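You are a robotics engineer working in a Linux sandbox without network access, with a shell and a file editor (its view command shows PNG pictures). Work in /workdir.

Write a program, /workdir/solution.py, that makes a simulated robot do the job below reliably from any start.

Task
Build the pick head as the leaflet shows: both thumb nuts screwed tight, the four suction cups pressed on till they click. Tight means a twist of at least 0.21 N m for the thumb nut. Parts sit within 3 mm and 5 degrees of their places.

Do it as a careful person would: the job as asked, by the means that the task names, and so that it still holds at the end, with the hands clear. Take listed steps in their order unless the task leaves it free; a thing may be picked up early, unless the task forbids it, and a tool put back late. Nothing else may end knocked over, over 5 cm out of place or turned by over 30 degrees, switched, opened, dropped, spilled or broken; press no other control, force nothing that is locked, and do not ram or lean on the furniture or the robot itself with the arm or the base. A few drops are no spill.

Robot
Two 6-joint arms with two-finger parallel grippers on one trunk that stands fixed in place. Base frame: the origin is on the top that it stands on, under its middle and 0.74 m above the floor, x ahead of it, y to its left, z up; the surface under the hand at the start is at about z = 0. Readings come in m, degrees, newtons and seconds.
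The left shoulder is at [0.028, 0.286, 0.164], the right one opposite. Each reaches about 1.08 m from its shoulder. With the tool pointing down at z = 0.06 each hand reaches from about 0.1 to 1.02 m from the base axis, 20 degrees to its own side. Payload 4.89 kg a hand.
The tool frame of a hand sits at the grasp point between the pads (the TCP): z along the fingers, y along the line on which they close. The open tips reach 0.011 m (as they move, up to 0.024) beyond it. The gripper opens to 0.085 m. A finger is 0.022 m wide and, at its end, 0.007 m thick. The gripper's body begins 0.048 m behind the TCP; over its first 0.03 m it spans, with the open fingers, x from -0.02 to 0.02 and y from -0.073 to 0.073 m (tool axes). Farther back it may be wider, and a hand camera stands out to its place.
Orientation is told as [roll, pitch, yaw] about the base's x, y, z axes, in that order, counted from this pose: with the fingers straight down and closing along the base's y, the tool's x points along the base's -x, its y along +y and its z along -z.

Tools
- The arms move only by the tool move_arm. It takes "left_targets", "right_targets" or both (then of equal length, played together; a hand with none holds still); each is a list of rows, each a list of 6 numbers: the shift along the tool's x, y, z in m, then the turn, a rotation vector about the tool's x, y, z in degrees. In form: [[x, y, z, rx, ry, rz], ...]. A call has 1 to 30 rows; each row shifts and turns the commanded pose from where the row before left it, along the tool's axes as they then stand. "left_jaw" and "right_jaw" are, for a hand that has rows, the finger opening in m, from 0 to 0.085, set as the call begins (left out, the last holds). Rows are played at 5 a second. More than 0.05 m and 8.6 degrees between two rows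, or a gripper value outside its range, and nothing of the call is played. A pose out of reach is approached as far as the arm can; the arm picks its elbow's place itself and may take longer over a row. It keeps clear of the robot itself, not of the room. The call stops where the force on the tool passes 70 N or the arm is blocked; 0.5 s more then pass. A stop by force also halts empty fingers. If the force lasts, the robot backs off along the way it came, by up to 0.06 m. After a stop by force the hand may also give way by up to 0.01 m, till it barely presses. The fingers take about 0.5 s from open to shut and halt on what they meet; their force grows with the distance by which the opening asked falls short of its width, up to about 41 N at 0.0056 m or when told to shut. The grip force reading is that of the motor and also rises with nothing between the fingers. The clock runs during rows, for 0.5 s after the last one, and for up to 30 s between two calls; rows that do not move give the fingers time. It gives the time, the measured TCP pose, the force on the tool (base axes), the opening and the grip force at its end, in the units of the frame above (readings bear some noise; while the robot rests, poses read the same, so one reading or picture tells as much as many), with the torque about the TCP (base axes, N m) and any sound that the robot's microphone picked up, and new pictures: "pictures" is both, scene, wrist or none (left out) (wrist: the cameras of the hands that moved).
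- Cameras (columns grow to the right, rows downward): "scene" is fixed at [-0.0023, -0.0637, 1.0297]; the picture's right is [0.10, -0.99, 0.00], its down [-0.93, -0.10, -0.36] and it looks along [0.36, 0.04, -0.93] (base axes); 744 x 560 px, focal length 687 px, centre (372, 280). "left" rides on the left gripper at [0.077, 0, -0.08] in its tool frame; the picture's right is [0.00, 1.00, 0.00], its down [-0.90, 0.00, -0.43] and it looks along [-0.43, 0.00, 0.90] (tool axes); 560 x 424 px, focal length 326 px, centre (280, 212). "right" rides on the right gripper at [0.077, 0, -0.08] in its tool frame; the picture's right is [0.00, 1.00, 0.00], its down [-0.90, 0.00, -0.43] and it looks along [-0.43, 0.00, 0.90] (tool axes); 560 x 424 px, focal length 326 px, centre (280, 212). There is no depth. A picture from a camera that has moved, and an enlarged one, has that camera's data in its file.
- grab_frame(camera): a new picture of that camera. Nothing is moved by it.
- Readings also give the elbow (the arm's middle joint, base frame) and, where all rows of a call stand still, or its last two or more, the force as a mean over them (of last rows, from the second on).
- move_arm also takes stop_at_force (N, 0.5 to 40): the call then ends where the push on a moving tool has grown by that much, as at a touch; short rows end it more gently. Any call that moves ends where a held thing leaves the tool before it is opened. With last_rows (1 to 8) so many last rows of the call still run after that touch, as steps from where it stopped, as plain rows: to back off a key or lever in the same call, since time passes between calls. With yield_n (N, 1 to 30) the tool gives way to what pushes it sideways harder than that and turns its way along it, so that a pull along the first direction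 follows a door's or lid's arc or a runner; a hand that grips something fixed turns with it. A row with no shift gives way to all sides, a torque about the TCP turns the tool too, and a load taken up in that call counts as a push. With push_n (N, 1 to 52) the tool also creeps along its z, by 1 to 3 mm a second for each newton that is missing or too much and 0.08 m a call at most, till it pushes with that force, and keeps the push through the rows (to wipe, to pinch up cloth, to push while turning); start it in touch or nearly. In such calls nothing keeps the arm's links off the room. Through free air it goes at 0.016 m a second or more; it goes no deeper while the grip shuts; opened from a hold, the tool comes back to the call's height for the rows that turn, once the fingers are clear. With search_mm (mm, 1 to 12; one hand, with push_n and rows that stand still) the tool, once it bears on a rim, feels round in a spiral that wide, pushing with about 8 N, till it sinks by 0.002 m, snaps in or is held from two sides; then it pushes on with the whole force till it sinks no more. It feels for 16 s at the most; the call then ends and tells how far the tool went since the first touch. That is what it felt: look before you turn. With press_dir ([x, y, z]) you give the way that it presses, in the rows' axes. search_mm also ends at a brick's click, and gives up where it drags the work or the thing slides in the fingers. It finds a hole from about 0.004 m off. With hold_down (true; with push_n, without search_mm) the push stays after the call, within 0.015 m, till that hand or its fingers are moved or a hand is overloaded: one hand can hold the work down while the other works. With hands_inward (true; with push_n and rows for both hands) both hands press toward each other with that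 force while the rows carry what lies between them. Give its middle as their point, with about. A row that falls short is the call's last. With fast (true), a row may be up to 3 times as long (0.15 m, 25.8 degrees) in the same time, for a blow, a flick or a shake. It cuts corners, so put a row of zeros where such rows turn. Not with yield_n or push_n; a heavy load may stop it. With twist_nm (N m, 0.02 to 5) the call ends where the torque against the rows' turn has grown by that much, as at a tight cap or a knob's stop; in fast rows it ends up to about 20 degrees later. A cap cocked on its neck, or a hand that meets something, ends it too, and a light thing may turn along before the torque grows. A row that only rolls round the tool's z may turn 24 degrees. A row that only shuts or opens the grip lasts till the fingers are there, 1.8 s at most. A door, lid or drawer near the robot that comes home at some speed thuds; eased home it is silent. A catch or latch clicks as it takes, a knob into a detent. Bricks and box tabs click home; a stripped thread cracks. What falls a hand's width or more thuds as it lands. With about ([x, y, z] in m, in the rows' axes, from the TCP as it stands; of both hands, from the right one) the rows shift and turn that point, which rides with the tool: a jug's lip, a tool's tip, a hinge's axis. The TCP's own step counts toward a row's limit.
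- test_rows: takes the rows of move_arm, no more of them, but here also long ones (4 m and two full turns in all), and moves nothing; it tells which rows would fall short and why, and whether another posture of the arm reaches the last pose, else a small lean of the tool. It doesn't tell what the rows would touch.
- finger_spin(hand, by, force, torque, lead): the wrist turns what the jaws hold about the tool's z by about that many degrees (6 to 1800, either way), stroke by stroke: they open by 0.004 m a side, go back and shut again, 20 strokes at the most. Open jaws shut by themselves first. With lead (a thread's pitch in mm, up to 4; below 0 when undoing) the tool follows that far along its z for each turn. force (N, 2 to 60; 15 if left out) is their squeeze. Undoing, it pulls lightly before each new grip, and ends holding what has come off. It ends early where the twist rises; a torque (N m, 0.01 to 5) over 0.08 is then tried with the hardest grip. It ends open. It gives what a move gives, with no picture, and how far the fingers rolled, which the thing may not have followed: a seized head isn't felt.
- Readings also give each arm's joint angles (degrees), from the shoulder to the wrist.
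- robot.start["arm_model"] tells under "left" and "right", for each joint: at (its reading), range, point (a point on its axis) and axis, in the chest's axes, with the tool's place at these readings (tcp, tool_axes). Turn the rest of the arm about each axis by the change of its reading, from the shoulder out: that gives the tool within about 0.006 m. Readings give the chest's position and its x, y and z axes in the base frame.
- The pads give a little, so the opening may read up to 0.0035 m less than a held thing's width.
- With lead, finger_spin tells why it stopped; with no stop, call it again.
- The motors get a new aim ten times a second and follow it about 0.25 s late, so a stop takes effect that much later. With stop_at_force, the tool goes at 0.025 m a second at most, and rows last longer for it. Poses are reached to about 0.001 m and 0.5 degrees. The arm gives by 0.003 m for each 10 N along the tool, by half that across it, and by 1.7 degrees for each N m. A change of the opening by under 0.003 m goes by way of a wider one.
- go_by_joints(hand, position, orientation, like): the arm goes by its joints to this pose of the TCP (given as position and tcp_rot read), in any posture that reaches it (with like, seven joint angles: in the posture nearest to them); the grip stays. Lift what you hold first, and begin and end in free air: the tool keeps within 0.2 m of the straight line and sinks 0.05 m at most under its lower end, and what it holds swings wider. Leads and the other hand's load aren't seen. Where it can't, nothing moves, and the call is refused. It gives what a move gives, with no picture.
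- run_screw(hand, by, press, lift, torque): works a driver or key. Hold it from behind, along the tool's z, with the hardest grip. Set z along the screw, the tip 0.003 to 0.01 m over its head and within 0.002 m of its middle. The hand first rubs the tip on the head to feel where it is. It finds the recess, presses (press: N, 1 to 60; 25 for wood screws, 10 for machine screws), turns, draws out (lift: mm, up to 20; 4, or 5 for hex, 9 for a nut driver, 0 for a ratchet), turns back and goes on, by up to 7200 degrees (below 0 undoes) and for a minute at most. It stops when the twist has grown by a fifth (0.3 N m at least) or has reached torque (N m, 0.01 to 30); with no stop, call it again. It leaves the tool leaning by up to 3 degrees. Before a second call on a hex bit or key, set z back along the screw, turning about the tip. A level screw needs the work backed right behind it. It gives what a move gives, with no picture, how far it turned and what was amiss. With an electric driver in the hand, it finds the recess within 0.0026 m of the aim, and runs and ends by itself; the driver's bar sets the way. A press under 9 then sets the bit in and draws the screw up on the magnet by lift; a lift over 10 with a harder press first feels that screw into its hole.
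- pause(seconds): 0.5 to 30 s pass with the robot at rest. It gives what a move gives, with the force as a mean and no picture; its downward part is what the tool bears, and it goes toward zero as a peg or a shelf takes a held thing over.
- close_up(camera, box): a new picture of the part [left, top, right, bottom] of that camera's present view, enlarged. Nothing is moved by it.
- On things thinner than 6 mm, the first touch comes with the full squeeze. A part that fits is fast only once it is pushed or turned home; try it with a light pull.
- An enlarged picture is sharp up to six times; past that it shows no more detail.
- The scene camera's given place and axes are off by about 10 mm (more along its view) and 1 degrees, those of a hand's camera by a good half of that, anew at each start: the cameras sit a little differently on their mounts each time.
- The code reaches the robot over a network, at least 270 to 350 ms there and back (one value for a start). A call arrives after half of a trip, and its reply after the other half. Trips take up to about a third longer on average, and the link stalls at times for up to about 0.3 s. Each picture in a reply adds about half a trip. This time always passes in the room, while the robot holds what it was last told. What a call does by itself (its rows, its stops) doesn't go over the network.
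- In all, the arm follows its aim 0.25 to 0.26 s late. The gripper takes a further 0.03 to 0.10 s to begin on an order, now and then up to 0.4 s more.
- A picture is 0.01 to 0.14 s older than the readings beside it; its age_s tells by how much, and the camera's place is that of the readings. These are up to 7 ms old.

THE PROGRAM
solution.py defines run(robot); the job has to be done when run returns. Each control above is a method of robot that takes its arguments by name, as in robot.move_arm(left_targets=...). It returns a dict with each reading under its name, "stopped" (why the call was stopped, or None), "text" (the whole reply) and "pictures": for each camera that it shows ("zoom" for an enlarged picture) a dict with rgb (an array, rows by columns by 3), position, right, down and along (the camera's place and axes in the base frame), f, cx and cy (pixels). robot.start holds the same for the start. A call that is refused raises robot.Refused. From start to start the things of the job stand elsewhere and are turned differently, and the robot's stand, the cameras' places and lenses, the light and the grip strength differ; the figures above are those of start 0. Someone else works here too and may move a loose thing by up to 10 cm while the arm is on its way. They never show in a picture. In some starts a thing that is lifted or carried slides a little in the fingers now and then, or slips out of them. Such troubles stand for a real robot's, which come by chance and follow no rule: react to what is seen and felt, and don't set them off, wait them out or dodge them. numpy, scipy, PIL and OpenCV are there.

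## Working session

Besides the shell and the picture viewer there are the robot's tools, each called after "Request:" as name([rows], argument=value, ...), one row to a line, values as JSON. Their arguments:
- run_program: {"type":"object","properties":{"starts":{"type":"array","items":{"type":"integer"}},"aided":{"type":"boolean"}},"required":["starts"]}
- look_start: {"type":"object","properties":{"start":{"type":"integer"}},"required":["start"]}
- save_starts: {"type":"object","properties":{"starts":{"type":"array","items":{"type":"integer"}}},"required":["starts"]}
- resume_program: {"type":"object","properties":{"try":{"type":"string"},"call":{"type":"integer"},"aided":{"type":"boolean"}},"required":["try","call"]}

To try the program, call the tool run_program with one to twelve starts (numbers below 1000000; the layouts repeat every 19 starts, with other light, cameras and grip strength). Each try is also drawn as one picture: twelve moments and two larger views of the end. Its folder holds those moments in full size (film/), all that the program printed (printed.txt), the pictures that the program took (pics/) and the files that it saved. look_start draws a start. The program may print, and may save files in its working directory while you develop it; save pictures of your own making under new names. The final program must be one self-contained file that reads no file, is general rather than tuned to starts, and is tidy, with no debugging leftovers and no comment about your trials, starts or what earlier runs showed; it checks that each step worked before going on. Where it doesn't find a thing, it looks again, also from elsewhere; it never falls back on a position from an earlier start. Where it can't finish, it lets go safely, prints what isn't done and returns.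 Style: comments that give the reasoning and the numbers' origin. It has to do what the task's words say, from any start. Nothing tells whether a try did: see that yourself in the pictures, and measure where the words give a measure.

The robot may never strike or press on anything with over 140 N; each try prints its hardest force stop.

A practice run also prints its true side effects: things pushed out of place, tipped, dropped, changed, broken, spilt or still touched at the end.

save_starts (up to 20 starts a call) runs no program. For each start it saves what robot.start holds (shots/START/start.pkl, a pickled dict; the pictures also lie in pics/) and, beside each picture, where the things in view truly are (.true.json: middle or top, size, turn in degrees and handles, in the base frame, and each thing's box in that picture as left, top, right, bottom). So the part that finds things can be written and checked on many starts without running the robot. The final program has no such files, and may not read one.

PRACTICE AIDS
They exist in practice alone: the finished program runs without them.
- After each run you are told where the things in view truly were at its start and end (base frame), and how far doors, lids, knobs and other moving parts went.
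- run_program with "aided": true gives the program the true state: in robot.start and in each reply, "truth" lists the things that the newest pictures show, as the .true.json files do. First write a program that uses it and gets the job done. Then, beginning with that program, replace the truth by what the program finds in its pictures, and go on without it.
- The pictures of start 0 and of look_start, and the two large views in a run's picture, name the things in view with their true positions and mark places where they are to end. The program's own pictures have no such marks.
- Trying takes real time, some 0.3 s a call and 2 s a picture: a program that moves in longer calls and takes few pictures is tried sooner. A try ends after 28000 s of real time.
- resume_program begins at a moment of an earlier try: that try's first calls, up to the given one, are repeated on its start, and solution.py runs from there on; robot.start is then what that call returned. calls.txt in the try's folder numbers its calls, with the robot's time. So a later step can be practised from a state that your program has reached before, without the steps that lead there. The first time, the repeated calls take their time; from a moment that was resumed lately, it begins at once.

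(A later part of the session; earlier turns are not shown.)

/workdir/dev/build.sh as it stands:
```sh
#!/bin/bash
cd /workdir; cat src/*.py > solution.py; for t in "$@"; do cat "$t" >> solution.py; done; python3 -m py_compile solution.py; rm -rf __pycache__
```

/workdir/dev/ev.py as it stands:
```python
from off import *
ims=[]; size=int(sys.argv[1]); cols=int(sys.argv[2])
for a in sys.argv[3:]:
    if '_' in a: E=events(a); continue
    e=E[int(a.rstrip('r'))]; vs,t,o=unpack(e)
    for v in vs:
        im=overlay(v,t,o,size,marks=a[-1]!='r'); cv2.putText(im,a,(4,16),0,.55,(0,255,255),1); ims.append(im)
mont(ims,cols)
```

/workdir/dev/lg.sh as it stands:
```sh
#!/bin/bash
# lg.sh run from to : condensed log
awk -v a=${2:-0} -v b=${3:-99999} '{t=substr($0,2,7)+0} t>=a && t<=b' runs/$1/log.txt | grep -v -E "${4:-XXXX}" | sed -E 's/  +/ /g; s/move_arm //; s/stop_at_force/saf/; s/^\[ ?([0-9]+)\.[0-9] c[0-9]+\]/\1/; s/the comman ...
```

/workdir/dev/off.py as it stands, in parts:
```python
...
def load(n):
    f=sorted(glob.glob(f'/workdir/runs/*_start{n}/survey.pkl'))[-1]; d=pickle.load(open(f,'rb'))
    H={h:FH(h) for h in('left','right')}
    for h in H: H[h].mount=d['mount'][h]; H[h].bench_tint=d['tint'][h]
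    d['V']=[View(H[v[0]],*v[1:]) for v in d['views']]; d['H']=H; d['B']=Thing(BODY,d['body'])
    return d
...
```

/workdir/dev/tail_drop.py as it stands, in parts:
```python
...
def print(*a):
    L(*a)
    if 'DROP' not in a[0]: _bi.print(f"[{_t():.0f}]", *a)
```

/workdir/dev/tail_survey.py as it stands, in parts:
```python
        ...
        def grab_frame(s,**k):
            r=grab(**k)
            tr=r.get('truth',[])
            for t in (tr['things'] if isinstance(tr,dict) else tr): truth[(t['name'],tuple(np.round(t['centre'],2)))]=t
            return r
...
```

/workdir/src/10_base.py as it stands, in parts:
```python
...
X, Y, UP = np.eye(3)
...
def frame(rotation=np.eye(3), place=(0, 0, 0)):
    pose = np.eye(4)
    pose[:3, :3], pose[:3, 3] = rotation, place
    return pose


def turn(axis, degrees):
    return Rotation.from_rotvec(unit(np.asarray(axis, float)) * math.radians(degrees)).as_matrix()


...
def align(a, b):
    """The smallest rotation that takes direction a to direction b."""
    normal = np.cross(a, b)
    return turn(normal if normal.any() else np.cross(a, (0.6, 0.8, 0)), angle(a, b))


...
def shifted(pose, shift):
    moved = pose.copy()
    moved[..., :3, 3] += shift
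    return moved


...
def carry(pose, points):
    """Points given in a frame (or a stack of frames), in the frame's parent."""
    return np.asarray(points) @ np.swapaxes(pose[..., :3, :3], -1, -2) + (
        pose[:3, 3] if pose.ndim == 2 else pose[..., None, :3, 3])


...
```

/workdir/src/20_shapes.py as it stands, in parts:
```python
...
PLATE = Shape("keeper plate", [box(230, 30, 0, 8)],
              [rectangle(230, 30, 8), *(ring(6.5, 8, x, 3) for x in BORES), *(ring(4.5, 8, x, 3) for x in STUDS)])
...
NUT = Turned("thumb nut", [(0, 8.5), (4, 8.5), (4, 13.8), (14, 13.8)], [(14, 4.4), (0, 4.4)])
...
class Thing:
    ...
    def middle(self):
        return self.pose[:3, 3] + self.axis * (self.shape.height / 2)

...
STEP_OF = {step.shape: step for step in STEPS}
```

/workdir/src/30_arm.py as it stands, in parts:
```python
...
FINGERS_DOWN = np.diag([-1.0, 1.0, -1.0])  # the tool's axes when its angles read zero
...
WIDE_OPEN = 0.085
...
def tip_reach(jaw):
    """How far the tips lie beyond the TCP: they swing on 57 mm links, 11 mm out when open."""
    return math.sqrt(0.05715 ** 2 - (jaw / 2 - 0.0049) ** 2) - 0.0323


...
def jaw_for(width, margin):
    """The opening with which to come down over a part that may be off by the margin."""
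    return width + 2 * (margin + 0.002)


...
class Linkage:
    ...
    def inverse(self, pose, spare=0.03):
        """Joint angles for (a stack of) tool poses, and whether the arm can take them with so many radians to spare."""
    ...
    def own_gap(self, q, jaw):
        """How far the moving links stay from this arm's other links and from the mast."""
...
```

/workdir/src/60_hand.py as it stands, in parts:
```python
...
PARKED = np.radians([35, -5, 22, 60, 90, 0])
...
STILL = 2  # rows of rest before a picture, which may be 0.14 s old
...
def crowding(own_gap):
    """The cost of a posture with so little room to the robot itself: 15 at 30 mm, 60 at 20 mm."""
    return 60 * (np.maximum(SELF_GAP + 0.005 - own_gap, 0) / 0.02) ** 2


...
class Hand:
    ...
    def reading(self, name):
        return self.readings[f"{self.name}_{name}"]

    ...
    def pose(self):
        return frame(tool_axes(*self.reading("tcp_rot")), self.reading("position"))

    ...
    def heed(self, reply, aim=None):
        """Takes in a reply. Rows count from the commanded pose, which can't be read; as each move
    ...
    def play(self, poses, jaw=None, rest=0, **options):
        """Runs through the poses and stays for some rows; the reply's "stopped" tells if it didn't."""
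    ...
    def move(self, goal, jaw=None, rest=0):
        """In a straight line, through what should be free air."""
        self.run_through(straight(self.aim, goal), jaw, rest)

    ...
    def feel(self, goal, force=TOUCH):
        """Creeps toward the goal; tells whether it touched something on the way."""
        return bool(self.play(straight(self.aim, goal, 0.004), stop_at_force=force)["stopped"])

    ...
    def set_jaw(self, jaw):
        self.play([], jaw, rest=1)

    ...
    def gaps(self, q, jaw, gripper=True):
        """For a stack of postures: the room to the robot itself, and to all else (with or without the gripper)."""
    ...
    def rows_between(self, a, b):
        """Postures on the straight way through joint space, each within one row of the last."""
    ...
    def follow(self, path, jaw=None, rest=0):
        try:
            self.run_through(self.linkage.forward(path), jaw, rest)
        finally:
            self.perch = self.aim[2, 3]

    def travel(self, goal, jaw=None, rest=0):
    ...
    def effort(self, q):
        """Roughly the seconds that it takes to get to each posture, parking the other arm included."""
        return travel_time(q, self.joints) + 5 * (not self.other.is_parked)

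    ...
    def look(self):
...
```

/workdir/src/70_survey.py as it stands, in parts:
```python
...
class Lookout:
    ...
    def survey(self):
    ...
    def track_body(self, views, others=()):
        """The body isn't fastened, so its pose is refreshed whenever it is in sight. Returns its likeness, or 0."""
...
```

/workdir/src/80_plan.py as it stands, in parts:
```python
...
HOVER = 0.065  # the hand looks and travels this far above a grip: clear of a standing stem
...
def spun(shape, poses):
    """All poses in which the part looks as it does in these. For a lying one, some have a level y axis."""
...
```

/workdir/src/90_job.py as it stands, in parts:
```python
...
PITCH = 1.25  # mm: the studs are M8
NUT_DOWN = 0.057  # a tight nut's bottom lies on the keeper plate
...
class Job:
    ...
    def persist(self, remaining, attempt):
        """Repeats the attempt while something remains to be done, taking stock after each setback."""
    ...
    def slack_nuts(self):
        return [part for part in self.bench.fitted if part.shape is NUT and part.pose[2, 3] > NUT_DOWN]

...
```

```bash
cd /workdir; W=260 dev/lg.sh 020_start73 1240 1900 "track_body|spot_parts|recover|review|saf|twist_nm" | cut -c1-250 | sed -E "s/\{'by': 1800, 'lead': 1.25, 'torque': 0.32\}//"; echo; W=260 dev/lg.sh 020_start61 600 1034 "track_body|spot_parts|recover|review|saf|load|recheck|insert|pick" | cut -c1-250| sed -E "s/\{'by': 1800, 'lead': 1.25, 'torque': 0.32\}//" | head -44; cd dev; OMP_NUM_THREADS=1 python3 ev.py 330 5 020_start73 50r 51r 53r 59r 60r 61r 
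```

```text
1247 tighten
1258 l {'saf': 6} at [228.3 -93.9 92.4] [0.1, -0.2, -60.6] op36.2 F[-0.2, -1.4, 0.3] T0.02
1260 finger_spin l  at [228.2 -93.5 94.6] [-0.3, 0.0, -60.6] op0.0 F[0.6, 0.4, 0.2] T-0.01 fingers rolled: 0.0 strokes: 0 stopped: the jaws are shut, and hold nothing
1266 #81 seat nut [228.6 -95.1 65. ] t0.1 L0.81 
1266 setback: the nut didn't come tight
1281 tighten
1293 l {'saf': 6} at [228.2 -95.4 93.3] [-0.1, -0.1, -60.0] op36.0 F[-0.2, 0.7, -0.1] T-0.02
1295 finger_spin l  at [228. -95.1 94.6] [0.0, 0.1, -60.0] op0.2 F[0.3, -0.4, 0.0] T-0.03 fingers rolled: 0.0 strokes: 0 stopped: the jaws are shut, and hold nothing
1300 #85 seat nut [228.6 -94.9 64.7] t0.2 L0.85 
1300 setback: the nut didn't come tight
1317 tighten
1327 l {'saf': 6} at [229.3 -95.1 92.4] [-0.1, -0.1, -60.5] op35.5 F[0.5, -0.6, -0.1] T0.01
1329 finger_spin l  at [229.4 -95.6 94.5] [-0.1, -0.1, -60.5] op0.0 F[-0.2, 0.2, -0.4] T-0.04 fingers rolled: 0.0 strokes: 0 stopped: the jaws are shut, and hold nothing
1335 #89 seat nut [228.5 -94.9 64.5] t0.2 L0.81 
1335 setback: the nut didn't come tight
1349 tighten
1360 l {'saf': 6} at [229.4 -94.5 93.1] [-0.2, 0.0, -60.2] op36.0 F[-0.8, -0.6, 0.3] T0.0
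1362 finger_spin l  at [229.1 -94.2 95.3] [-0.2, 0.0, -60.2] op0.0 F[0.3, -0.4, -0.1] T-0.04 fingers rolled: 0.0 strokes: 0 stopped: the jaws are shut, and hold nothing
1368 #93 seat nut [228.6 -95.1 64.7] t0.2 L0.83 
1368 setback: the nut didn't come tight
1383 tighten
1394 l {'saf': 6} at [228.6 -95.5 92.7] [0.1, 0.0, -60.4] op36.1 F[0.4, 0.3, -0.7] T-0.02
1396 finger_spin l  at [228.4 -95.3 94.5] [0.1, 0.0, -60.0] op0.1 F[-1.4, -0.6, -0.3] T0.02 fingers rolled: 0.0 strokes: 0 stopped: the jaws are shut, and hold nothing
1402 #97 seat nut [228.7 -94.9 64.7] t0.2 L0.84 
1402 setback: the nut didn't come tight
1419 tighten
1429 l {'saf': 6} at [228.7 -95. 92. ] [0.0, 0.1, -60.4] op35.6 F[0.7, -0.1, 0.1] T0.01
1431 finger_spin l  at [228.4 -95. 94.6] [0.0, -0.1, -60.4] op0.1 F[-0.4, -0.1, 1.0] T0.01 fingers rolled: 0.0 strokes: 0 stopped: the grip shut on nothing
1436 #101 seat nut [228.5 -94.9 65.3] t0.2 L0.85 
1436 setback: the nut didn't come tight
1450 tighten
1462 l {'saf': 6} at [230.5 -94.2 91. ] [-0.2, 0.2, -60.3] op35.6 F[-1.0, -0.5, 0.2] T0.02
1464 finger_spin l  at [228.7 -94.8 91.4] [0.0, -0.3, -167.1] op42.5 F[0.1, 0.4, 0.0] T0.01 fingers rolled: 647.0 strokes: 7
1525 finger_spin l  at [227.4 -94.6 90.5] [0.1, -0.6, 154.5] op41.9 F[0.2, -0.4, -0.6] T0.0 fingers rolled: 940.0 strokes: 6
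1592 finger_spin l  at [227.9 -94.9 90.4] [-0.7, -0.3, -57.8] op41.9 F[-0.5, 0.5, 0.2] T0.0 fingers rolled: 194.0 strokes: 4 stopped: the twist at the wrist rose to the torque asked for
1630 #105 seat nut [227.6 -95.2 65. ] t0.3 L0.83 
1630 tighten
1638 l {'saf': 6} at [228.7 103.3 92.1] [-0.2, 0.0, -45.6] op35.5 F[0.2, -1.1, 0.2] T0.01
1640 finger_spin l  at [228.8 105.4 88.9] [0.1, 0.4, 164.1] op41.5 F[0.2, 0.1, 0.2] T0.0 fingers rolled: 1050.0 strokes: 7
1701 finger_spin l  at [228. 105.7 84.9] [0.5, -0.1, 163.6] op41.5 F[0.1, -1.7, -0.3] T0.02 fingers rolled: 1080.0 strokes: 7
1771 finger_spin l  at [227.7 106.1 84.4] [-0.2, 0.6, 9.8] op41.5 F[-0.2, -0.4, -0.5] T-0.03 fingers rolled: 205.0 strokes: 4 stopped: the twist at the wrist rose to the torque asked for
1807 #108 seat nut [227. 106.1 64.9] t0.2 L0.68 
1811 l {'saf': 6} at [227.3 104.9 81.3] [-0.2, 0.6, 9.8] op36.0 F[-0.1, 0.2, 0.0] T0.01
1813 l {'left_jaw': 0.0} at [226.9 106. 81.4] [0.0, 0.6, 9.9] op27.4 F[-1.5, 5.2, 1.4] T0.04
1821 twist 1 9.2:0.14 8.0:0.19 7.2:0.1
1849 twist -1 7.7:0.05 8.6:0.11 9.7:0.01 10.6:-0.07 11.6:-0.08 12.4:-0.03 13.4:-0.11 14.3:-0.11 17.3:-0.09 20.3:-0.07 23.5:-0.01 26.5:-0.02 29.5:-0.05 32.8:-0.02
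1852 tighten
1857 l {'saf': 6} at [228.3 107. 88.2] [0.1, -0.1, -30.1] op35.9 F[-0.7, 0.1, -0.4] T0.0
1859 finger_spin l  at [226.3 106. 86.6] [-0.4, -0.7, -86.5] op41.9 F[-0.1, 0.2, -0.9] T-0.01 fingers rolled: 656.0 strokes: 9

661 finger_spin l  at [228.6 -94.9 83.7] [0.7, 0.6, -24.4] op41.3 F[-1.3, 0.4, -0.9] T-0.02 fingers rolled: 41.0 strokes: 2 stopped: the twist at the wrist rose to the torque asked for
685 #63 seat nut [228. -94.8 63.9] t0.2 L0.81 
685 tighten
692 l {'saf': 6} at [230.4 104.6 93.1] [0.1, 0.2, -45.3] op35.9 F[0.5, -0.7, 0.3] T0.0
694 finger_spin l  at [229.2 105.7 88.5] [0.0, -0.4, 164.5] op41.9 F[0.0, 1.0, -1.1] T0.03 fingers rolled: 1050.0 strokes: 7
754 finger_spin l  at [228.1 105.3 84.8] [-0.9, -0.6, 173.6] op41.9 F[-1.0, -0.6, 0.2] T0.0 fingers rolled: 1070.0 strokes: 7
823 finger_spin l  at [228.6 105.2 85.3] [-0.5, 0.7, -90.8] op41.6 F[-0.1, -0.5, 0.2] T0.03 fingers rolled: 64.0 strokes: 3 stopped: the twist at the wrist rose to the torque asked for
848 #66 seat nut [228.3 106.1 64.6] t0.1 L0.75 
852 l {'saf': 6} at [226.9 105.2 86. ] [-0.5, 0.7, -90.8] op36.2 F[-0.2, 0.5, 1.5] T-0.01
854 l {'left_jaw': 0.0} at [228.1 105.2 86.4] [-0.4, 0.7, -90.8] op27.7 F[1.3, -1.1, -1.0] T0.05
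855 l {'twist_nm': 0.4} at [228.1 105.2 86.3] [-0.4, 0.7, -91.4] op27.7 F[1.8, -0.8, -0.3] T0.26
858 l {'twist_nm': 0.4} at [228.1 105.2 86.3] [-0.4, 0.8, -92.1] op27.7 F[5.1, 0.1, -0.2] T0.2
860 l {'twist_nm': 0.4} at [228.1 105.2 86.3] [-0.4, 0.6, -93.5] op28.1 F[3.2, 3.9, 1.3] T0.25
862 twist 1 -91.4:0.26 -92.1:0.2 -93.5:0.25
862 l {'twist_nm': 0.4} at [228. 105.1 86.2] [-0.3, 0.7, -93.1] op28.1 F[3.2, 2.8, 3.2] T-0.03
864 l {'twist_nm': 0.4} at [228. 105.1 86.2] [-0.4, 0.5, -91.8] op27.4 F[3.6, -2.1, 0.7] T-0.11
866 l {'twist_nm': 0.4} at [228.1 105.2 86.2] [-0.5, 0.5, -90.9] op27.4 F[3.6, -3.0, -0.3] T-0.1
868 l {'twist_nm': 0.4} at [228. 105.4 86.3] [-0.3, 0.4, -89.9] op27.4 F[2.8, -0.9, 0.4] T-0.12
870 l {'twist_nm': 0.4} at [227.9 105.2 86.3] [-0.3, 0.7, -89.0] op27.4 F[5.4, 0.9, -0.2] T-0.05
871 l {'twist_nm': 0.4} at [227.8 105.1 86.2] [-0.1, 0.7, -88.0] op27.4 F[4.9, 0.1, 0.5] T-0.04
873 l {'twist_nm': 0.4} at [227.8 104.9 86.2] [-0.1, 0.8, -86.7] op27.4 F[3.8, -0.6, 1.7] T0.01
875 l {'twist_nm': 0.4} at [227.8 104.7 86.2] [-0.2, 0.7, -85.7] op27.3 F[3.6, 0.3, 2.9] T0.08
877 l {'twist_nm': 0.4} at [228.2 104.5 86.1] [-0.1, 0.7, -82.7] op27.3 F[4.6, 1.4, 4.0] T-0.06
879 l {'twist_nm': 0.4} at [227.9 104.4 86.1] [0.0, 0.8, -80.0] op27.3 F[7.5, -1.0, 1.4] T-0.02
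882 l {'twist_nm': 0.4} at [227.9 104.7 86. ] [-0.1, 0.7, -77.0] op27.3 F[4.6, 0.8, 0.4] T-0.13
884 l {'twist_nm': 0.4} at [227.9 104.7 85.9] [0.1, 0.7, -73.9] op27.3 F[3.6, -2.5, 0.7] T-0.15
886 l {'twist_nm': 0.4} at [227.9 104.8 85.9] [0.2, 0.6, -71.0] op27.3 F[2.2, -2.9, -0.8] T-0.21
888 l {'twist_nm': 0.4} at [228. 104.8 85.9] [0.0, 0.8, -68.1] op27.3 F[3.0, -2.4, 0.1] T-0.07
890 twist -1 -93.1:-0.03 -91.8:-0.11 -90.9:-0.1 -89.9:-0.12 -89.0:-0.05 -88.0:-0.04 -86.7:0.01 -85.7:0.08 -82.7:-0.06 -80.0:-0.02 -77.0:-0.13 -73.9:-0.15 -71.0:-0.21 -68.1:-0.07
893 tighten
898 l {'saf': 6} at [227.3 106.6 88.2] [-0.3, 0.3, -44.6] op35.3 F[0.2, 0.6, -0.2] T-0.03
900 finger_spin l  at [226.8 106.2 88.4] [-0.2, -0.2, -52.1] op41.3 F[0.6, 0.0, 0.6] T0.01 fingers rolled: 1.0 strokes: 2 stopped: the twist at the wrist rose to the torque asked for
914 #69 seat nut [226.9 105.8 64.4] t0.1 L0.82 
923 l {'saf': 6} at [ 313.8 -107.5 28.8] [-0.1, 0.0, -6.0] op30.4 F[0.1, -0.2, 0.2] T0.0
927 l {'left_jaw': 0.0} at [ 313.9 -107.5 28.7] [-0.1, 0.0, -6.0] op16.5 F[0.0, 0.0, 0.4] T-0.02
936 l {'saf': 6} at [227.6 -48.5 99.8] [-0.1, 0.1, 15.4] op16.5 F[0.6, 0.7, 0.5] T-0.01 heard: snap stopped in row 4 (left hand): the force on the tool changed by as much as was asked; 
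942 #74 seat cup [228. -48.4 80.3] t0.4 L0.77 
950 l {'saf': 6} at [ 143.6 -119.7 25.8] [0.2, 0.2, 8.6] op29.8 F[0.1, -0.3, -0.1] T-0.01
954 l {'left_jaw': 0.0} at [ 143.6 -119.8 25.9] [0.2, 0.2, 8.6] op16.4 F[-0.4, -0.3, -0.2] T0.03
963 l {'saf': 6} at [226.2 22.3 97.1] [-0.1, 0.4, 45.6] op16.4 F[0.3, -0.1, 0.3] T-0.02 heard: snap stopped in row 4 (left hand): the force on the tool changed by as much as was asked; 
970 #80 seat cup [227.8 23.9 80.3] t0.5 L0.81 
979 l {'saf': 6} at [ 372. -149.2 26.5] [0.2, -0.1, -5.4] op30.3 F[-0.1, 0.2, 0.2] T-0.01
983 l {'left_jaw': 0.0} at [ 372. -149.2 26.6] [0.2, -0.1, -5.4] op16.7 F[0.0, 0.0, -0.4] T-0.03
992 l {'saf': 6} at [227.5 -13.3 98.5] [0.1, -0.1, -59.3] op16.7 F[-0.7, 0.1, -0.3] T0.03 heard: snap stopped in row 4 (left hand): the force on the tool changed by as much as was asked; 
```

```bash
cd /workdir; for r in runs/*/; do n=$(grep -c finger_spin $r/log.txt 2>/dev/null); if [ "${n:-0}" -gt 0 ]; then echo -n "$(basename $r): "; grep finger_spin $r/log.txt | sed -E 's/.*at \[ *[-0-9.]+ +[-0-9.]+ +([0-9.]+) *\].*rolled: ([-0-9.]+)\.0 strokes: ([0-9]+)(.*asked)?.*/\1:\2\/\3\4/; s/ stopped.*asked/T/' | tr '\n' ' '; echo; fi; done; grep -n -m3 -A3 finger_spin runs/020_start73/calls.txt | cut -c1-300; ls runs/020_start73 | head -30 | tr '\n' ' '; python3 -c "
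import json,glob
print(open(glob.glob('shots/16/pics/*scene.true.json')[0]).read()[:100])
for t in json.load(open(glob.glob('shots/16/pics/*scene.true.json')[0]))['things'] if isinstance(json.load(open(glob.glob('shots/16/pics/*scene.true.json')[0])),dict) else json.load(open(glob.glob('shots/16/pics/*scene.true.json')[0])):
    if 'nut' in t['name']: print(t)"
```

```text
013_start1: 85.9:1050/7 81.2:1080/7 80.8:41/2T 87.:1060/7 83.4:1080/7 84.1:41/2T 
017_start22: 89.3:1060/7 85.3:1080/7 85.9:31/2T 88.7:1060/7 83.9:1070/7 83.6:31/2T 
018_start21: 89.7:1050/7 86.1:1080/7 85.6:41/2T 88.2:1050/7 83.8:1080/7 83.4:41/2T 
018_start30: 88.3:1040/7 84.:1080/7 83.8:41/2T 89.4:1050/7 85.8:1080/7 85.7:41/2T 
020_start61: 88.5:1050/7 84.2:1080/7 83.7:41/2T 88.5:1050/7 84.8:1070/7 85.3:64/3T 88.4:1/2T 
020_start73: 89.4:1050/7 84.4:1080/7 83.5:676/7 82.7:571/8 94.6:0/0 94.6:0/0 94.5:0/0 95.3:0/0 94.5:0/0 94.6:0/0 91.4:647/7 90.5:940/6 90.4:194/4T 88.9:1050/7 84.9:1080/7 84.4:205/4T 86.6:656/9 86.5:776/9 85.:547/8T 
405:405 1026.7 s finger_spin
406:406 1095.8 s finger_spin
407:407 1166.0 s finger_spin
408-408 1229.8 s finger_spin
409-409 1231.1 s move_arm
410-410 1232.7 s move_arm
calls.txt events.pkl film film.png log.txt pics printed.txt solution.py state1232.pkl state1266.pkl state1300.pkl state1335.pkl state1368.pkl state1402.pkl state1436.pkl state581.pkl state621.pkl state655.pkl state690.pkl state723.pkl state769.pkl state810.pkl state853.pkl {"time_s": 0.0, "things": [{"name": "guide bush", "centre": [0.389, 0.206, 0.014], "size": [0.022, 0
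{'name': 'thumb nut', 'centre': [0.028, -0.224, 0.007], 'size': [0.028, 0.028, 0.014], 'yaw': -78.0, 'tilt': 0, 'foot_top_z': [0.0, 0.014], 'box': [536, 472, 556, 492]}
{'name': 'thumb nut', 'centre': [0.188, -0.284, 0.013], 'size': [0.028, 0.028, 0.014], 'yaw': 127.0, 'tilt': 52, 'foot_top_z': [-0.007, 0.032], 'box': [597, 382, 617, 400]}
```

View /workdir/pics/m.png

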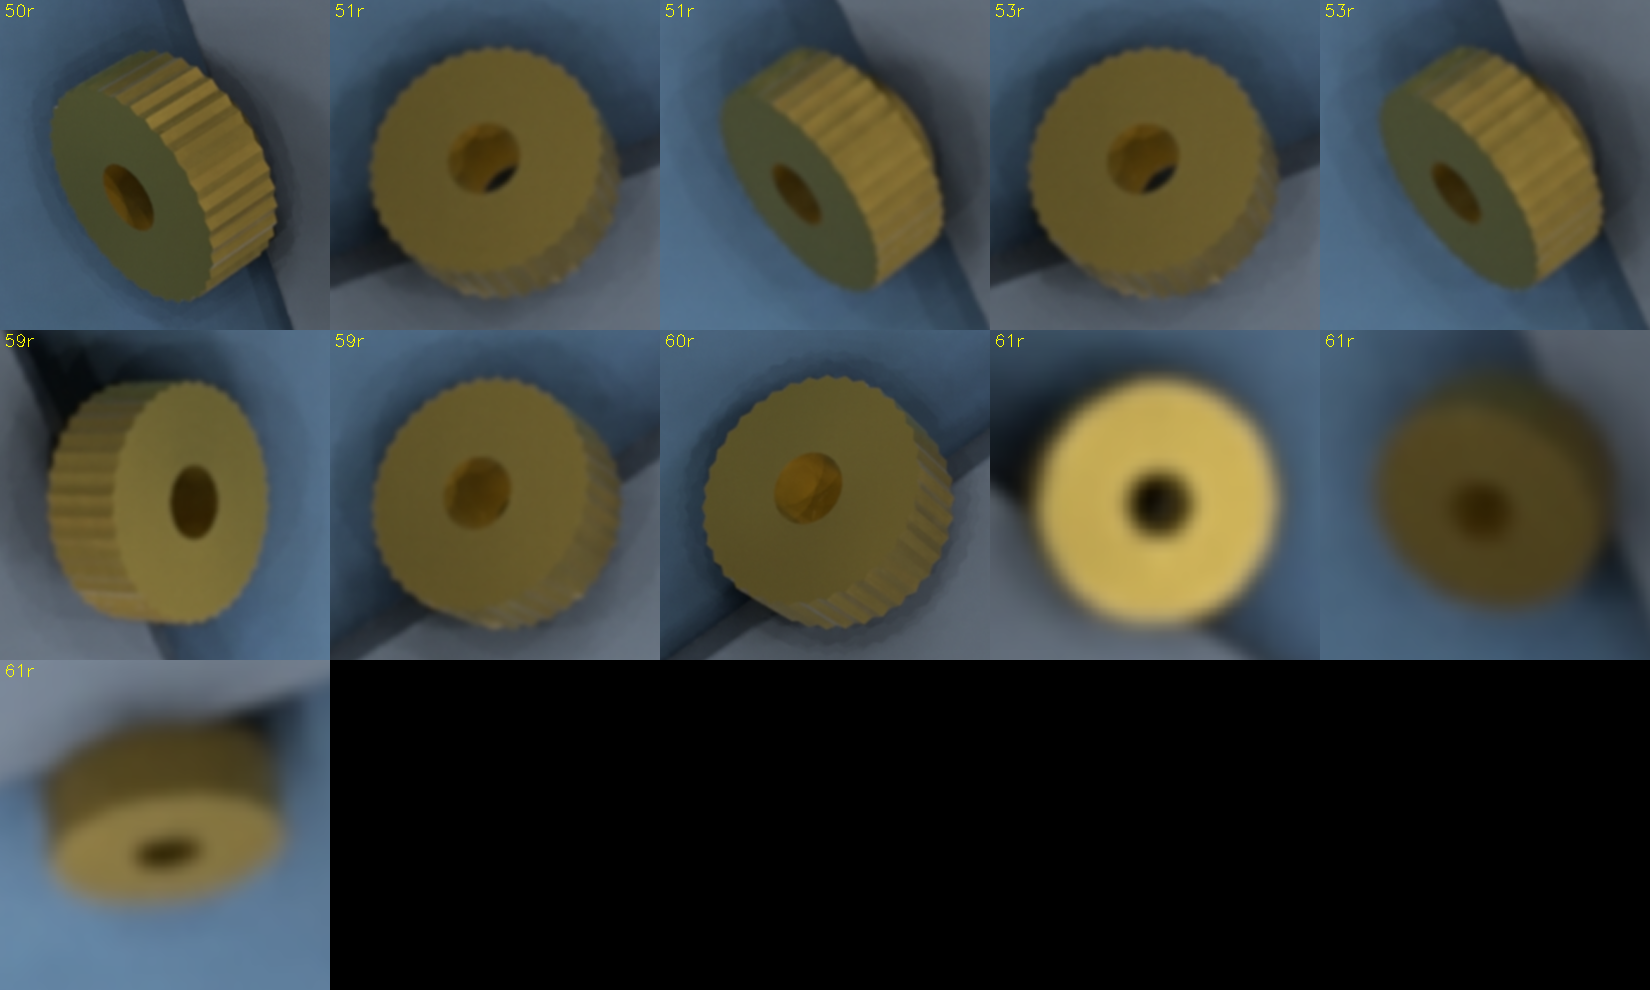

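```bash
cd /workdir; grep -h "out of reach" runs/020_start73/log.txt | cut -c1-420; cat > dev/tail_nut.py <<'EOF'


# ---- dev only: how far does the nut turn for each torque?
def _build(self):
    for hand in self.hands: hand.move(shifted(hand.aim, 0.09 * UP))
    for hand in self.hands: hand.follow(hand.rows_between(hand.joints, PARKED))
    self.lookout.survey(); B = self.bench
    B.loose = [p for p in B.loose if p.shape is not NUT or p.middle[2] < .008]
    for shape in (PLATE, NUT):
        st = STEP_OF[shape]
        self.persist(lambda: [] if any(p.shape is shape for p in B.fitted) else [1], functools.partial(self.advance, st))
    nut, body, width = self.slack_nuts()[0], B.body, 2 * NUT.girth
    grips_, options = spun(NUT, [nut.pose]) @ frame(FINGERS_DOWN, (0, 0, 0.004 + tip_reach(width))), []
    for hand in self.hands:
        q, able = hand.linkage.inverse(body.pose @ grips_); own_gap, _ = hand.gaps(q, WIDE_OPEN)
        cost = hand.effort(q) + 3 * abs(q[:, 5]) + crowding(own_gap.min()); options += [(cost[i], hand, grips_[i]) for i in np.flatnonzero(able)]
    _, h, grip = min(options, key=first); self.hand = h
    h.travel(shifted(body.pose @ grip, HOVER * UP), WIDE_OPEN, STILL); self.lookout.track_body([h.look()])
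    h.move(shifted(body.pose @ grip, 0.02 * UP), jaw_for(width, 0.002), rest=1); h.feel(body.pose @ grip)
    def T():
        t = self.robot.grab_frame(camera=h.name)['truth']; at = carry(body.pose, nut.middle)
        n = min((x for x in t if 'nut' in x['name']), key=lambda x: math.dist(x['centre'], at), default=None); p = [x for x in t if 'plate' in x['name']]
        return (f"nut {n['yaw']} z{n['centre'][2]}" if n else 'nut ?') + (f" pl {p[0]['yaw']}" if p else '')
    def spin(**k):
        r = h.heed(self.robot.finger_spin(hand=h.name, **k)); m = re.search(r'rolled: (\S+)', r['text'])
        print(k, 'rolled', m and m[1], str(r['stopped'])[:60], T(), f"z{h.pose[2,3]*1000:.1f}"); return r
    for _ in range(4):
        if spin(by=1800, lead=PITCH, torque=0.1)['stopped']: break
    def recentre():
        g = h.aim.copy(); g[:3, :3] = align(g[:3, 2], -UP) @ g[:3, :3]; g[:3, 3] = carry(body.pose, (nut.pose[0, 3], 0, NUT_DOWN + 0.003 + tip_reach(width))); h.move(g, 0.04, rest=1)
    recentre()
    for tq in (.12, .16, .2, .24, .28, .32, .4): spin(by=60, torque=tq)
    recentre(); h.set_jaw(0); print('grip', h.reading('finger_force'), h.opening)
    for sign, step, n, tw in ((1, 8, 3, .25), (1, 8, 3, .3), (1, 8, 3, 2), (-1, 8, 3, .2), (-1, 8, 3, 2), (-1, 8, 3, 2)):
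        y0 = h.reading('tcp_rot')[2]
        r = h.play([h.aim @ frame(turn(UP, sign * step * (i + 1))) for i in range(n)], twist_nm=tw)
        print('twist', sign, tw, f"dyaw {h.reading('tcp_rot')[2] - y0:.1f} T{h.reading('wrist_torque')[2]}", str(r['stopped'])[:60], T())
    h.set_jaw(.04)
    for tq in (.2, .26, .32): spin(by=120, torque=tq)
    h.move(h.overhead)
Job.build = _build
EOF
dev/build.sh dev/tail_log.py dev/tail_nut.py
```

```text
[ 844.4 c355]     move_arm r {'right_jaw': 0.085} at [ 202.4 -287.3  108.4] [1.4, -41.9, -164.8] op84.8 F[0.0, -0.4, 0.8] T0.01 right hand out of reach, approached as far as the arm can: row 2 (row 2: joint 6 at its end (1 is at the shoulder); short by 0.029 m and 7.0 degrees)
```

Request:
run_program(starts=[73,30], aided=true)

```text
start 73: the program ran to its end; ended at 569 s after 146 calls; force stops 0; side effects: none; picture: runs/021_start73/film.png
truly, at the start (base frame, m): guide bush middle [0.389, 0.206, 0.014], turned 25.0 degrees; nozzle stem middle [0.15, 0.078, 0.029], turned 179.0 degrees; guide bush middle [0.401, 0.081, 0.014], turned -118.0 degrees; guide bush middle [0.327, 0.23, 0.014], turned 25.0 degrees; nozzle stem middle [0.302, 0.401, 0.029], turned -178.0 degrees; guide bush middle [0.125, 0.216, 0.014], turned -164.0 degrees; keeper plate middle [0.344, -0.033, 0.018], turned -86.0 degrees; suction cup middle [0.095, -0.096, 0.009], turned 101.0 degrees; suction cup middle [0.202, -0.157, 0.009], turned 158.0 degrees; suction cup middle [0.138, -0.202, 0.009], turned 115.0 degrees; suction cup middle [0.106, -0.026, 0.009], turned -123.0 degrees; thumb nut middle [0.028, -0.224, 0.007], turned -78.0 degrees; thumb nut middle [0.188, -0.284, 0.013], turned 127.0 degrees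; leaflet middle [0.562, 0.041, 0.133], turned -95.0 degrees; yellow plug-in card middle [0.34, 0.562, 0.028], turned 0.0 degrees; red plug-in card middle [0.34, 0.478, 0.028], turned 0.0 degrees
truly, at the end (base frame, m): guide bush middle [0.389, 0.206, 0.014], turned 25.0 degrees; nozzle stem middle [0.15, 0.078, 0.029], turned 179.0 degrees; guide bush middle [0.401, 0.081, 0.014], turned -118.0 degrees; nozzle stem middle [0.163, 0.364, 0.029], turned 131.0 degrees; guide bush middle [0.327, 0.23, 0.014], turned 25.0 degrees; nozzle stem middle [0.302, 0.401, 0.029], turned -178.0 degrees; guide bush middle [0.125, 0.216, 0.014], turned -164.0 degrees; nozzle stem middle [0.227, 0.384, 0.029], turned 74.0 degrees; keeper plate middle [0.228, 0.005, 0.053], turned -91.0 degrees; suction cup middle [0.095, -0.096, 0.009], turned 101.0 degrees; suction cup middle [0.202, -0.157, 0.009], turned 158.0 degrees; suction cup middle [0.138, -0.202, 0.009], turned 115.0 degrees; suction cup middle [0.106, -0.026, 0.009], turned -123.0 degrees; thumb nut middle [0.228, -0.095, 0.064], turned -36.0 degrees; thumb nut middle [0.188, -0.284, 0.013], turned 127.0 degrees
[385] {'by': 1800, 'lead': 1.25, 'torque': 0.1} rolled 1050.0 None nut 15.0 z0.068 pl -90.0 z89.6
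[456] {'by': 1800, 'lead': 1.25, 'torque': 0.1} rolled 1080.0 None nut 15.0 z0.064 pl -90.0 z85.0
[477] {'by': 1800, 'lead': 1.25, 'torque': 0.1} rolled 31.0 the twist at the wrist rose to the torque asked for nut -25.0 z0.064 pl -91.0 z84.8
[491] {'by': 60, 'torque': 0.12} rolled 1.0 the twist at the wrist rose to the torque asked for nut -27.0 z0.064 pl -91.0 z84.7
[503] {'by': 60, 'torque': 0.16} rolled 1.0 the twist at the wrist rose to the torque asked for nut -29.0 z0.064 pl -91.0 z84.7
[515] {'by': 60, 'torque': 0.2} rolled 2.0 the twist at the wrist rose to the torque asked for nut -33.0 z0.064 pl -91.0 z84.7
[527] {'by': 60, 'torque': 0.24} rolled 1.0 the twist at the wrist rose to the torque asked for nut -34.0 z0.064 pl -91.0 z84.6
[535] {'by': 60, 'torque': 0.28} rolled 60.0 None nut -34.0 z0.064 pl -91.0 z84.9
[543] {'by': 60, 'torque': 0.32} rolled 60.0 None nut -35.0 z0.064 pl -91.0 z84.6
[552] {'by': 60, 'torque': 0.4} rolled 60.0 None nut -35.0 z0.064 pl -91.0 z84.8
[555] grip 21.0 0.0272
[557] twist 1 0.25 dyaw -24.1 T0.0 None nut -36.0 z0.064 pl -91.0
[559] stopped: the left arm fell short
[568] not done: 4 x guide bush to fit, 4 x nozzle stem to fit, 1 x thumb nut to fit, 4 x suction cup to fit, 1 x nut to tighten
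[568] fitted 2 real 674 cpu 37 calls 146

start 30: the program ran to its end; ended at 539 s after 148 calls; force stops 0; side effects: none; picture: runs/021_start30/film.png
truly, at the start (base frame, m): guide bush middle [0.199, 0.294, 0.014], turned -111.0 degrees; nozzle stem middle [0.406, 0.151, 0.029], turned -43.0 degrees; guide bush middle [0.446, 0.071, 0.014], turned -44.0 degrees; nozzle stem middle [0.11, 0.181, 0.029], turned -24.0 degrees; guide bush middle [0.224, 0.158, 0.014], turned 57.0 degrees; nozzle stem middle [0.284, 0.216, 0.036], turned 162.0 degrees; guide bush middle [0.236, 0.395, 0.014], turned -29.0 degrees; nozzle stem middle [0.393, 0.201, 0.029], turned 145.0 degrees; keeper plate middle [0.38, -0.032, 0.018], turned -89.0 degrees; suction cup middle [0.337, -0.337, 0.019], turned -10.0 degrees; suction cup middle [0.47, -0.224, 0.009], turned -174.0 degrees; suction cup middle [0.556, -0.252, 0.009], turned -4.0 degrees; suction cup middle [0.192, -0.302, 0.009], turned 137.0 degrees; thumb nut middle [0.153, 0.051, 0.007], turned -92.0 degrees; thumb nut middle [0.135, -0.084, 0.007], turned -138.0 degrees; leaflet middle [0.593, 0.015, 0.133], turned -92.0 degrees
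truly, at the end (base frame, m): guide bush middle [0.199, 0.294, 0.014], turned -111.0 degrees; nozzle stem middle [0.406, 0.151, 0.029], turned -43.0 degrees; guide bush middle [0.446, 0.071, 0.014], turned -44.0 degrees; nozzle stem middle [0.11, 0.181, 0.029], turned -24.0 degrees; guide bush middle [0.224, 0.158, 0.014], turned 57.0 degrees; nozzle stem middle [0.284, 0.216, 0.036], turned 162.0 degrees; guide bush middle [0.236, 0.395, 0.014], turned -29.0 degrees; nozzle stem middle [0.393, 0.201, 0.029], turned 145.0 degrees; keeper plate middle [0.279, 0.006, 0.053], turned -89.0 degrees; suction cup middle [0.337, -0.337, 0.019], turned -10.0 degrees; suction cup middle [0.47, -0.224, 0.009], turned -174.0 degrees; suction cup middle [0.556, -0.252, 0.009], turned -4.0 degrees; suction cup middle [0.192, -0.302, 0.009], turned 137.0 degrees; thumb nut middle [0.278, 0.105, 0.064], turned -111.0 degrees; thumb nut middle [0.135, -0.084, 0.007], turned -138.0 degrees
[306] {'by': 1800, 'lead': 1.25, 'torque': 0.1} rolled 1040.0 None nut -50.0 z0.068 pl -89.0 z88.0
[375] {'by': 1800, 'lead': 1.25, 'torque': 0.1} rolled 1080.0 None nut -50.0 z0.064 pl -89.0 z84.4
[397] {'by': 1800, 'lead': 1.25, 'torque': 0.1} rolled 41.0 the twist at the wrist rose to the torque asked for nut -96.0 z0.064 pl -89.0 z84.5
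[410] {'by': 60, 'torque': 0.12} rolled 2.0 the twist at the wrist rose to the torque asked for nut -100.0 z0.064 pl -89.0 z84.4
[422] {'by': 60, 'torque': 0.16} rolled 1.0 the twist at the wrist rose to the torque asked for nut -101.0 z0.064 pl -89.0 z84.5
[434] {'by': 60, 'torque': 0.2} rolled 1.0 the twist at the wrist rose to the torque asked for nut -108.0 z0.064 pl -89.0 z84.5
[445] {'by': 60, 'torque': 0.24} rolled 2.0 the twist at the wrist rose to the torque asked for nut -111.0 z0.064 pl -89.0 z84.6
[457] {'by': 60, 'torque': 0.28} rolled 1.0 the twist at the wrist rose to the torque asked for nut -114.0 z0.064 pl -89.0 z84.6
[468] {'by': 60, 'torque': 0.32} rolled 1.0 the twist at the wrist rose to the torque asked for nut -114.0 z0.064 pl -89.0 z84.5
[480] {'by': 60, 'torque': 0.4} rolled 1.0 the twist at the wrist rose to the torque asked for nut -115.0 z0.064 pl -89.0 z84.4
[484] grip 43.0 0.0277
[485] twist 1 0.25 dyaw -0.3 T-0.02 stopped in row 2 (right hand): the torque grew by the amount nut -115.0 z0.064 pl -89.0
[486] twist 1 0.3 dyaw 0.2 T0.06 stopped in row 2 (right hand): the torque grew by the amount nut -115.0 z0.064 pl -89.0
[488] twist 1 2 dyaw -23.7 T0.17 None nut -115.0 z0.064 pl -89.0
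[490] twist -1 0.2 dyaw 0.8 T0.3 stopped in row 2 (right hand): the torque grew by the amount nut -112.0 z0.064 pl -89.0
[492] twist -1 2 dyaw 23.1 T-0.02 None nut -91.0 z0.064 pl -89.0
[493] twist -1 2 dyaw 24.3 T-0.02 None nut -66.0 z0.064 pl -89.0
[508] {'by': 120, 'torque': 0.2} rolled 31.0 the twist at the wrist rose to the torque asked for nut -105.0 z0.064 pl -89.0 z83.9
[520] {'by': 120, 'torque': 0.26} rolled 1.0 the twist at the wrist rose to the torque asked for nut -107.0 z0.064 pl -89.0 z83.9
[532] {'by': 120, 'torque': 0.32} rolled 1.0 the twist at the wrist rose to the torque asked for nut -111.0 z0.064 pl -89.0 z83.9
[539] not done: 4 x guide bush to fit, 4 x nozzle stem to fit, 1 x thumb nut to fit, 4 x suction cup to fit, 1 x nut to tighten
[539] fitted 2 real 660 cpu 33 calls 148
```

```bash
cd /workdir; cat > solution.py <<'EOF'
def run(robot):
    r = robot.move_arm(left_targets=[[0]*6]*5, right_targets=[[0]*6]*5, left_jaw=0.0, right_jaw=0.0)
    print(r['left_finger_force'], r['right_finger_force'], r['left_opening'])
EOF
```

```text
(no output)
```

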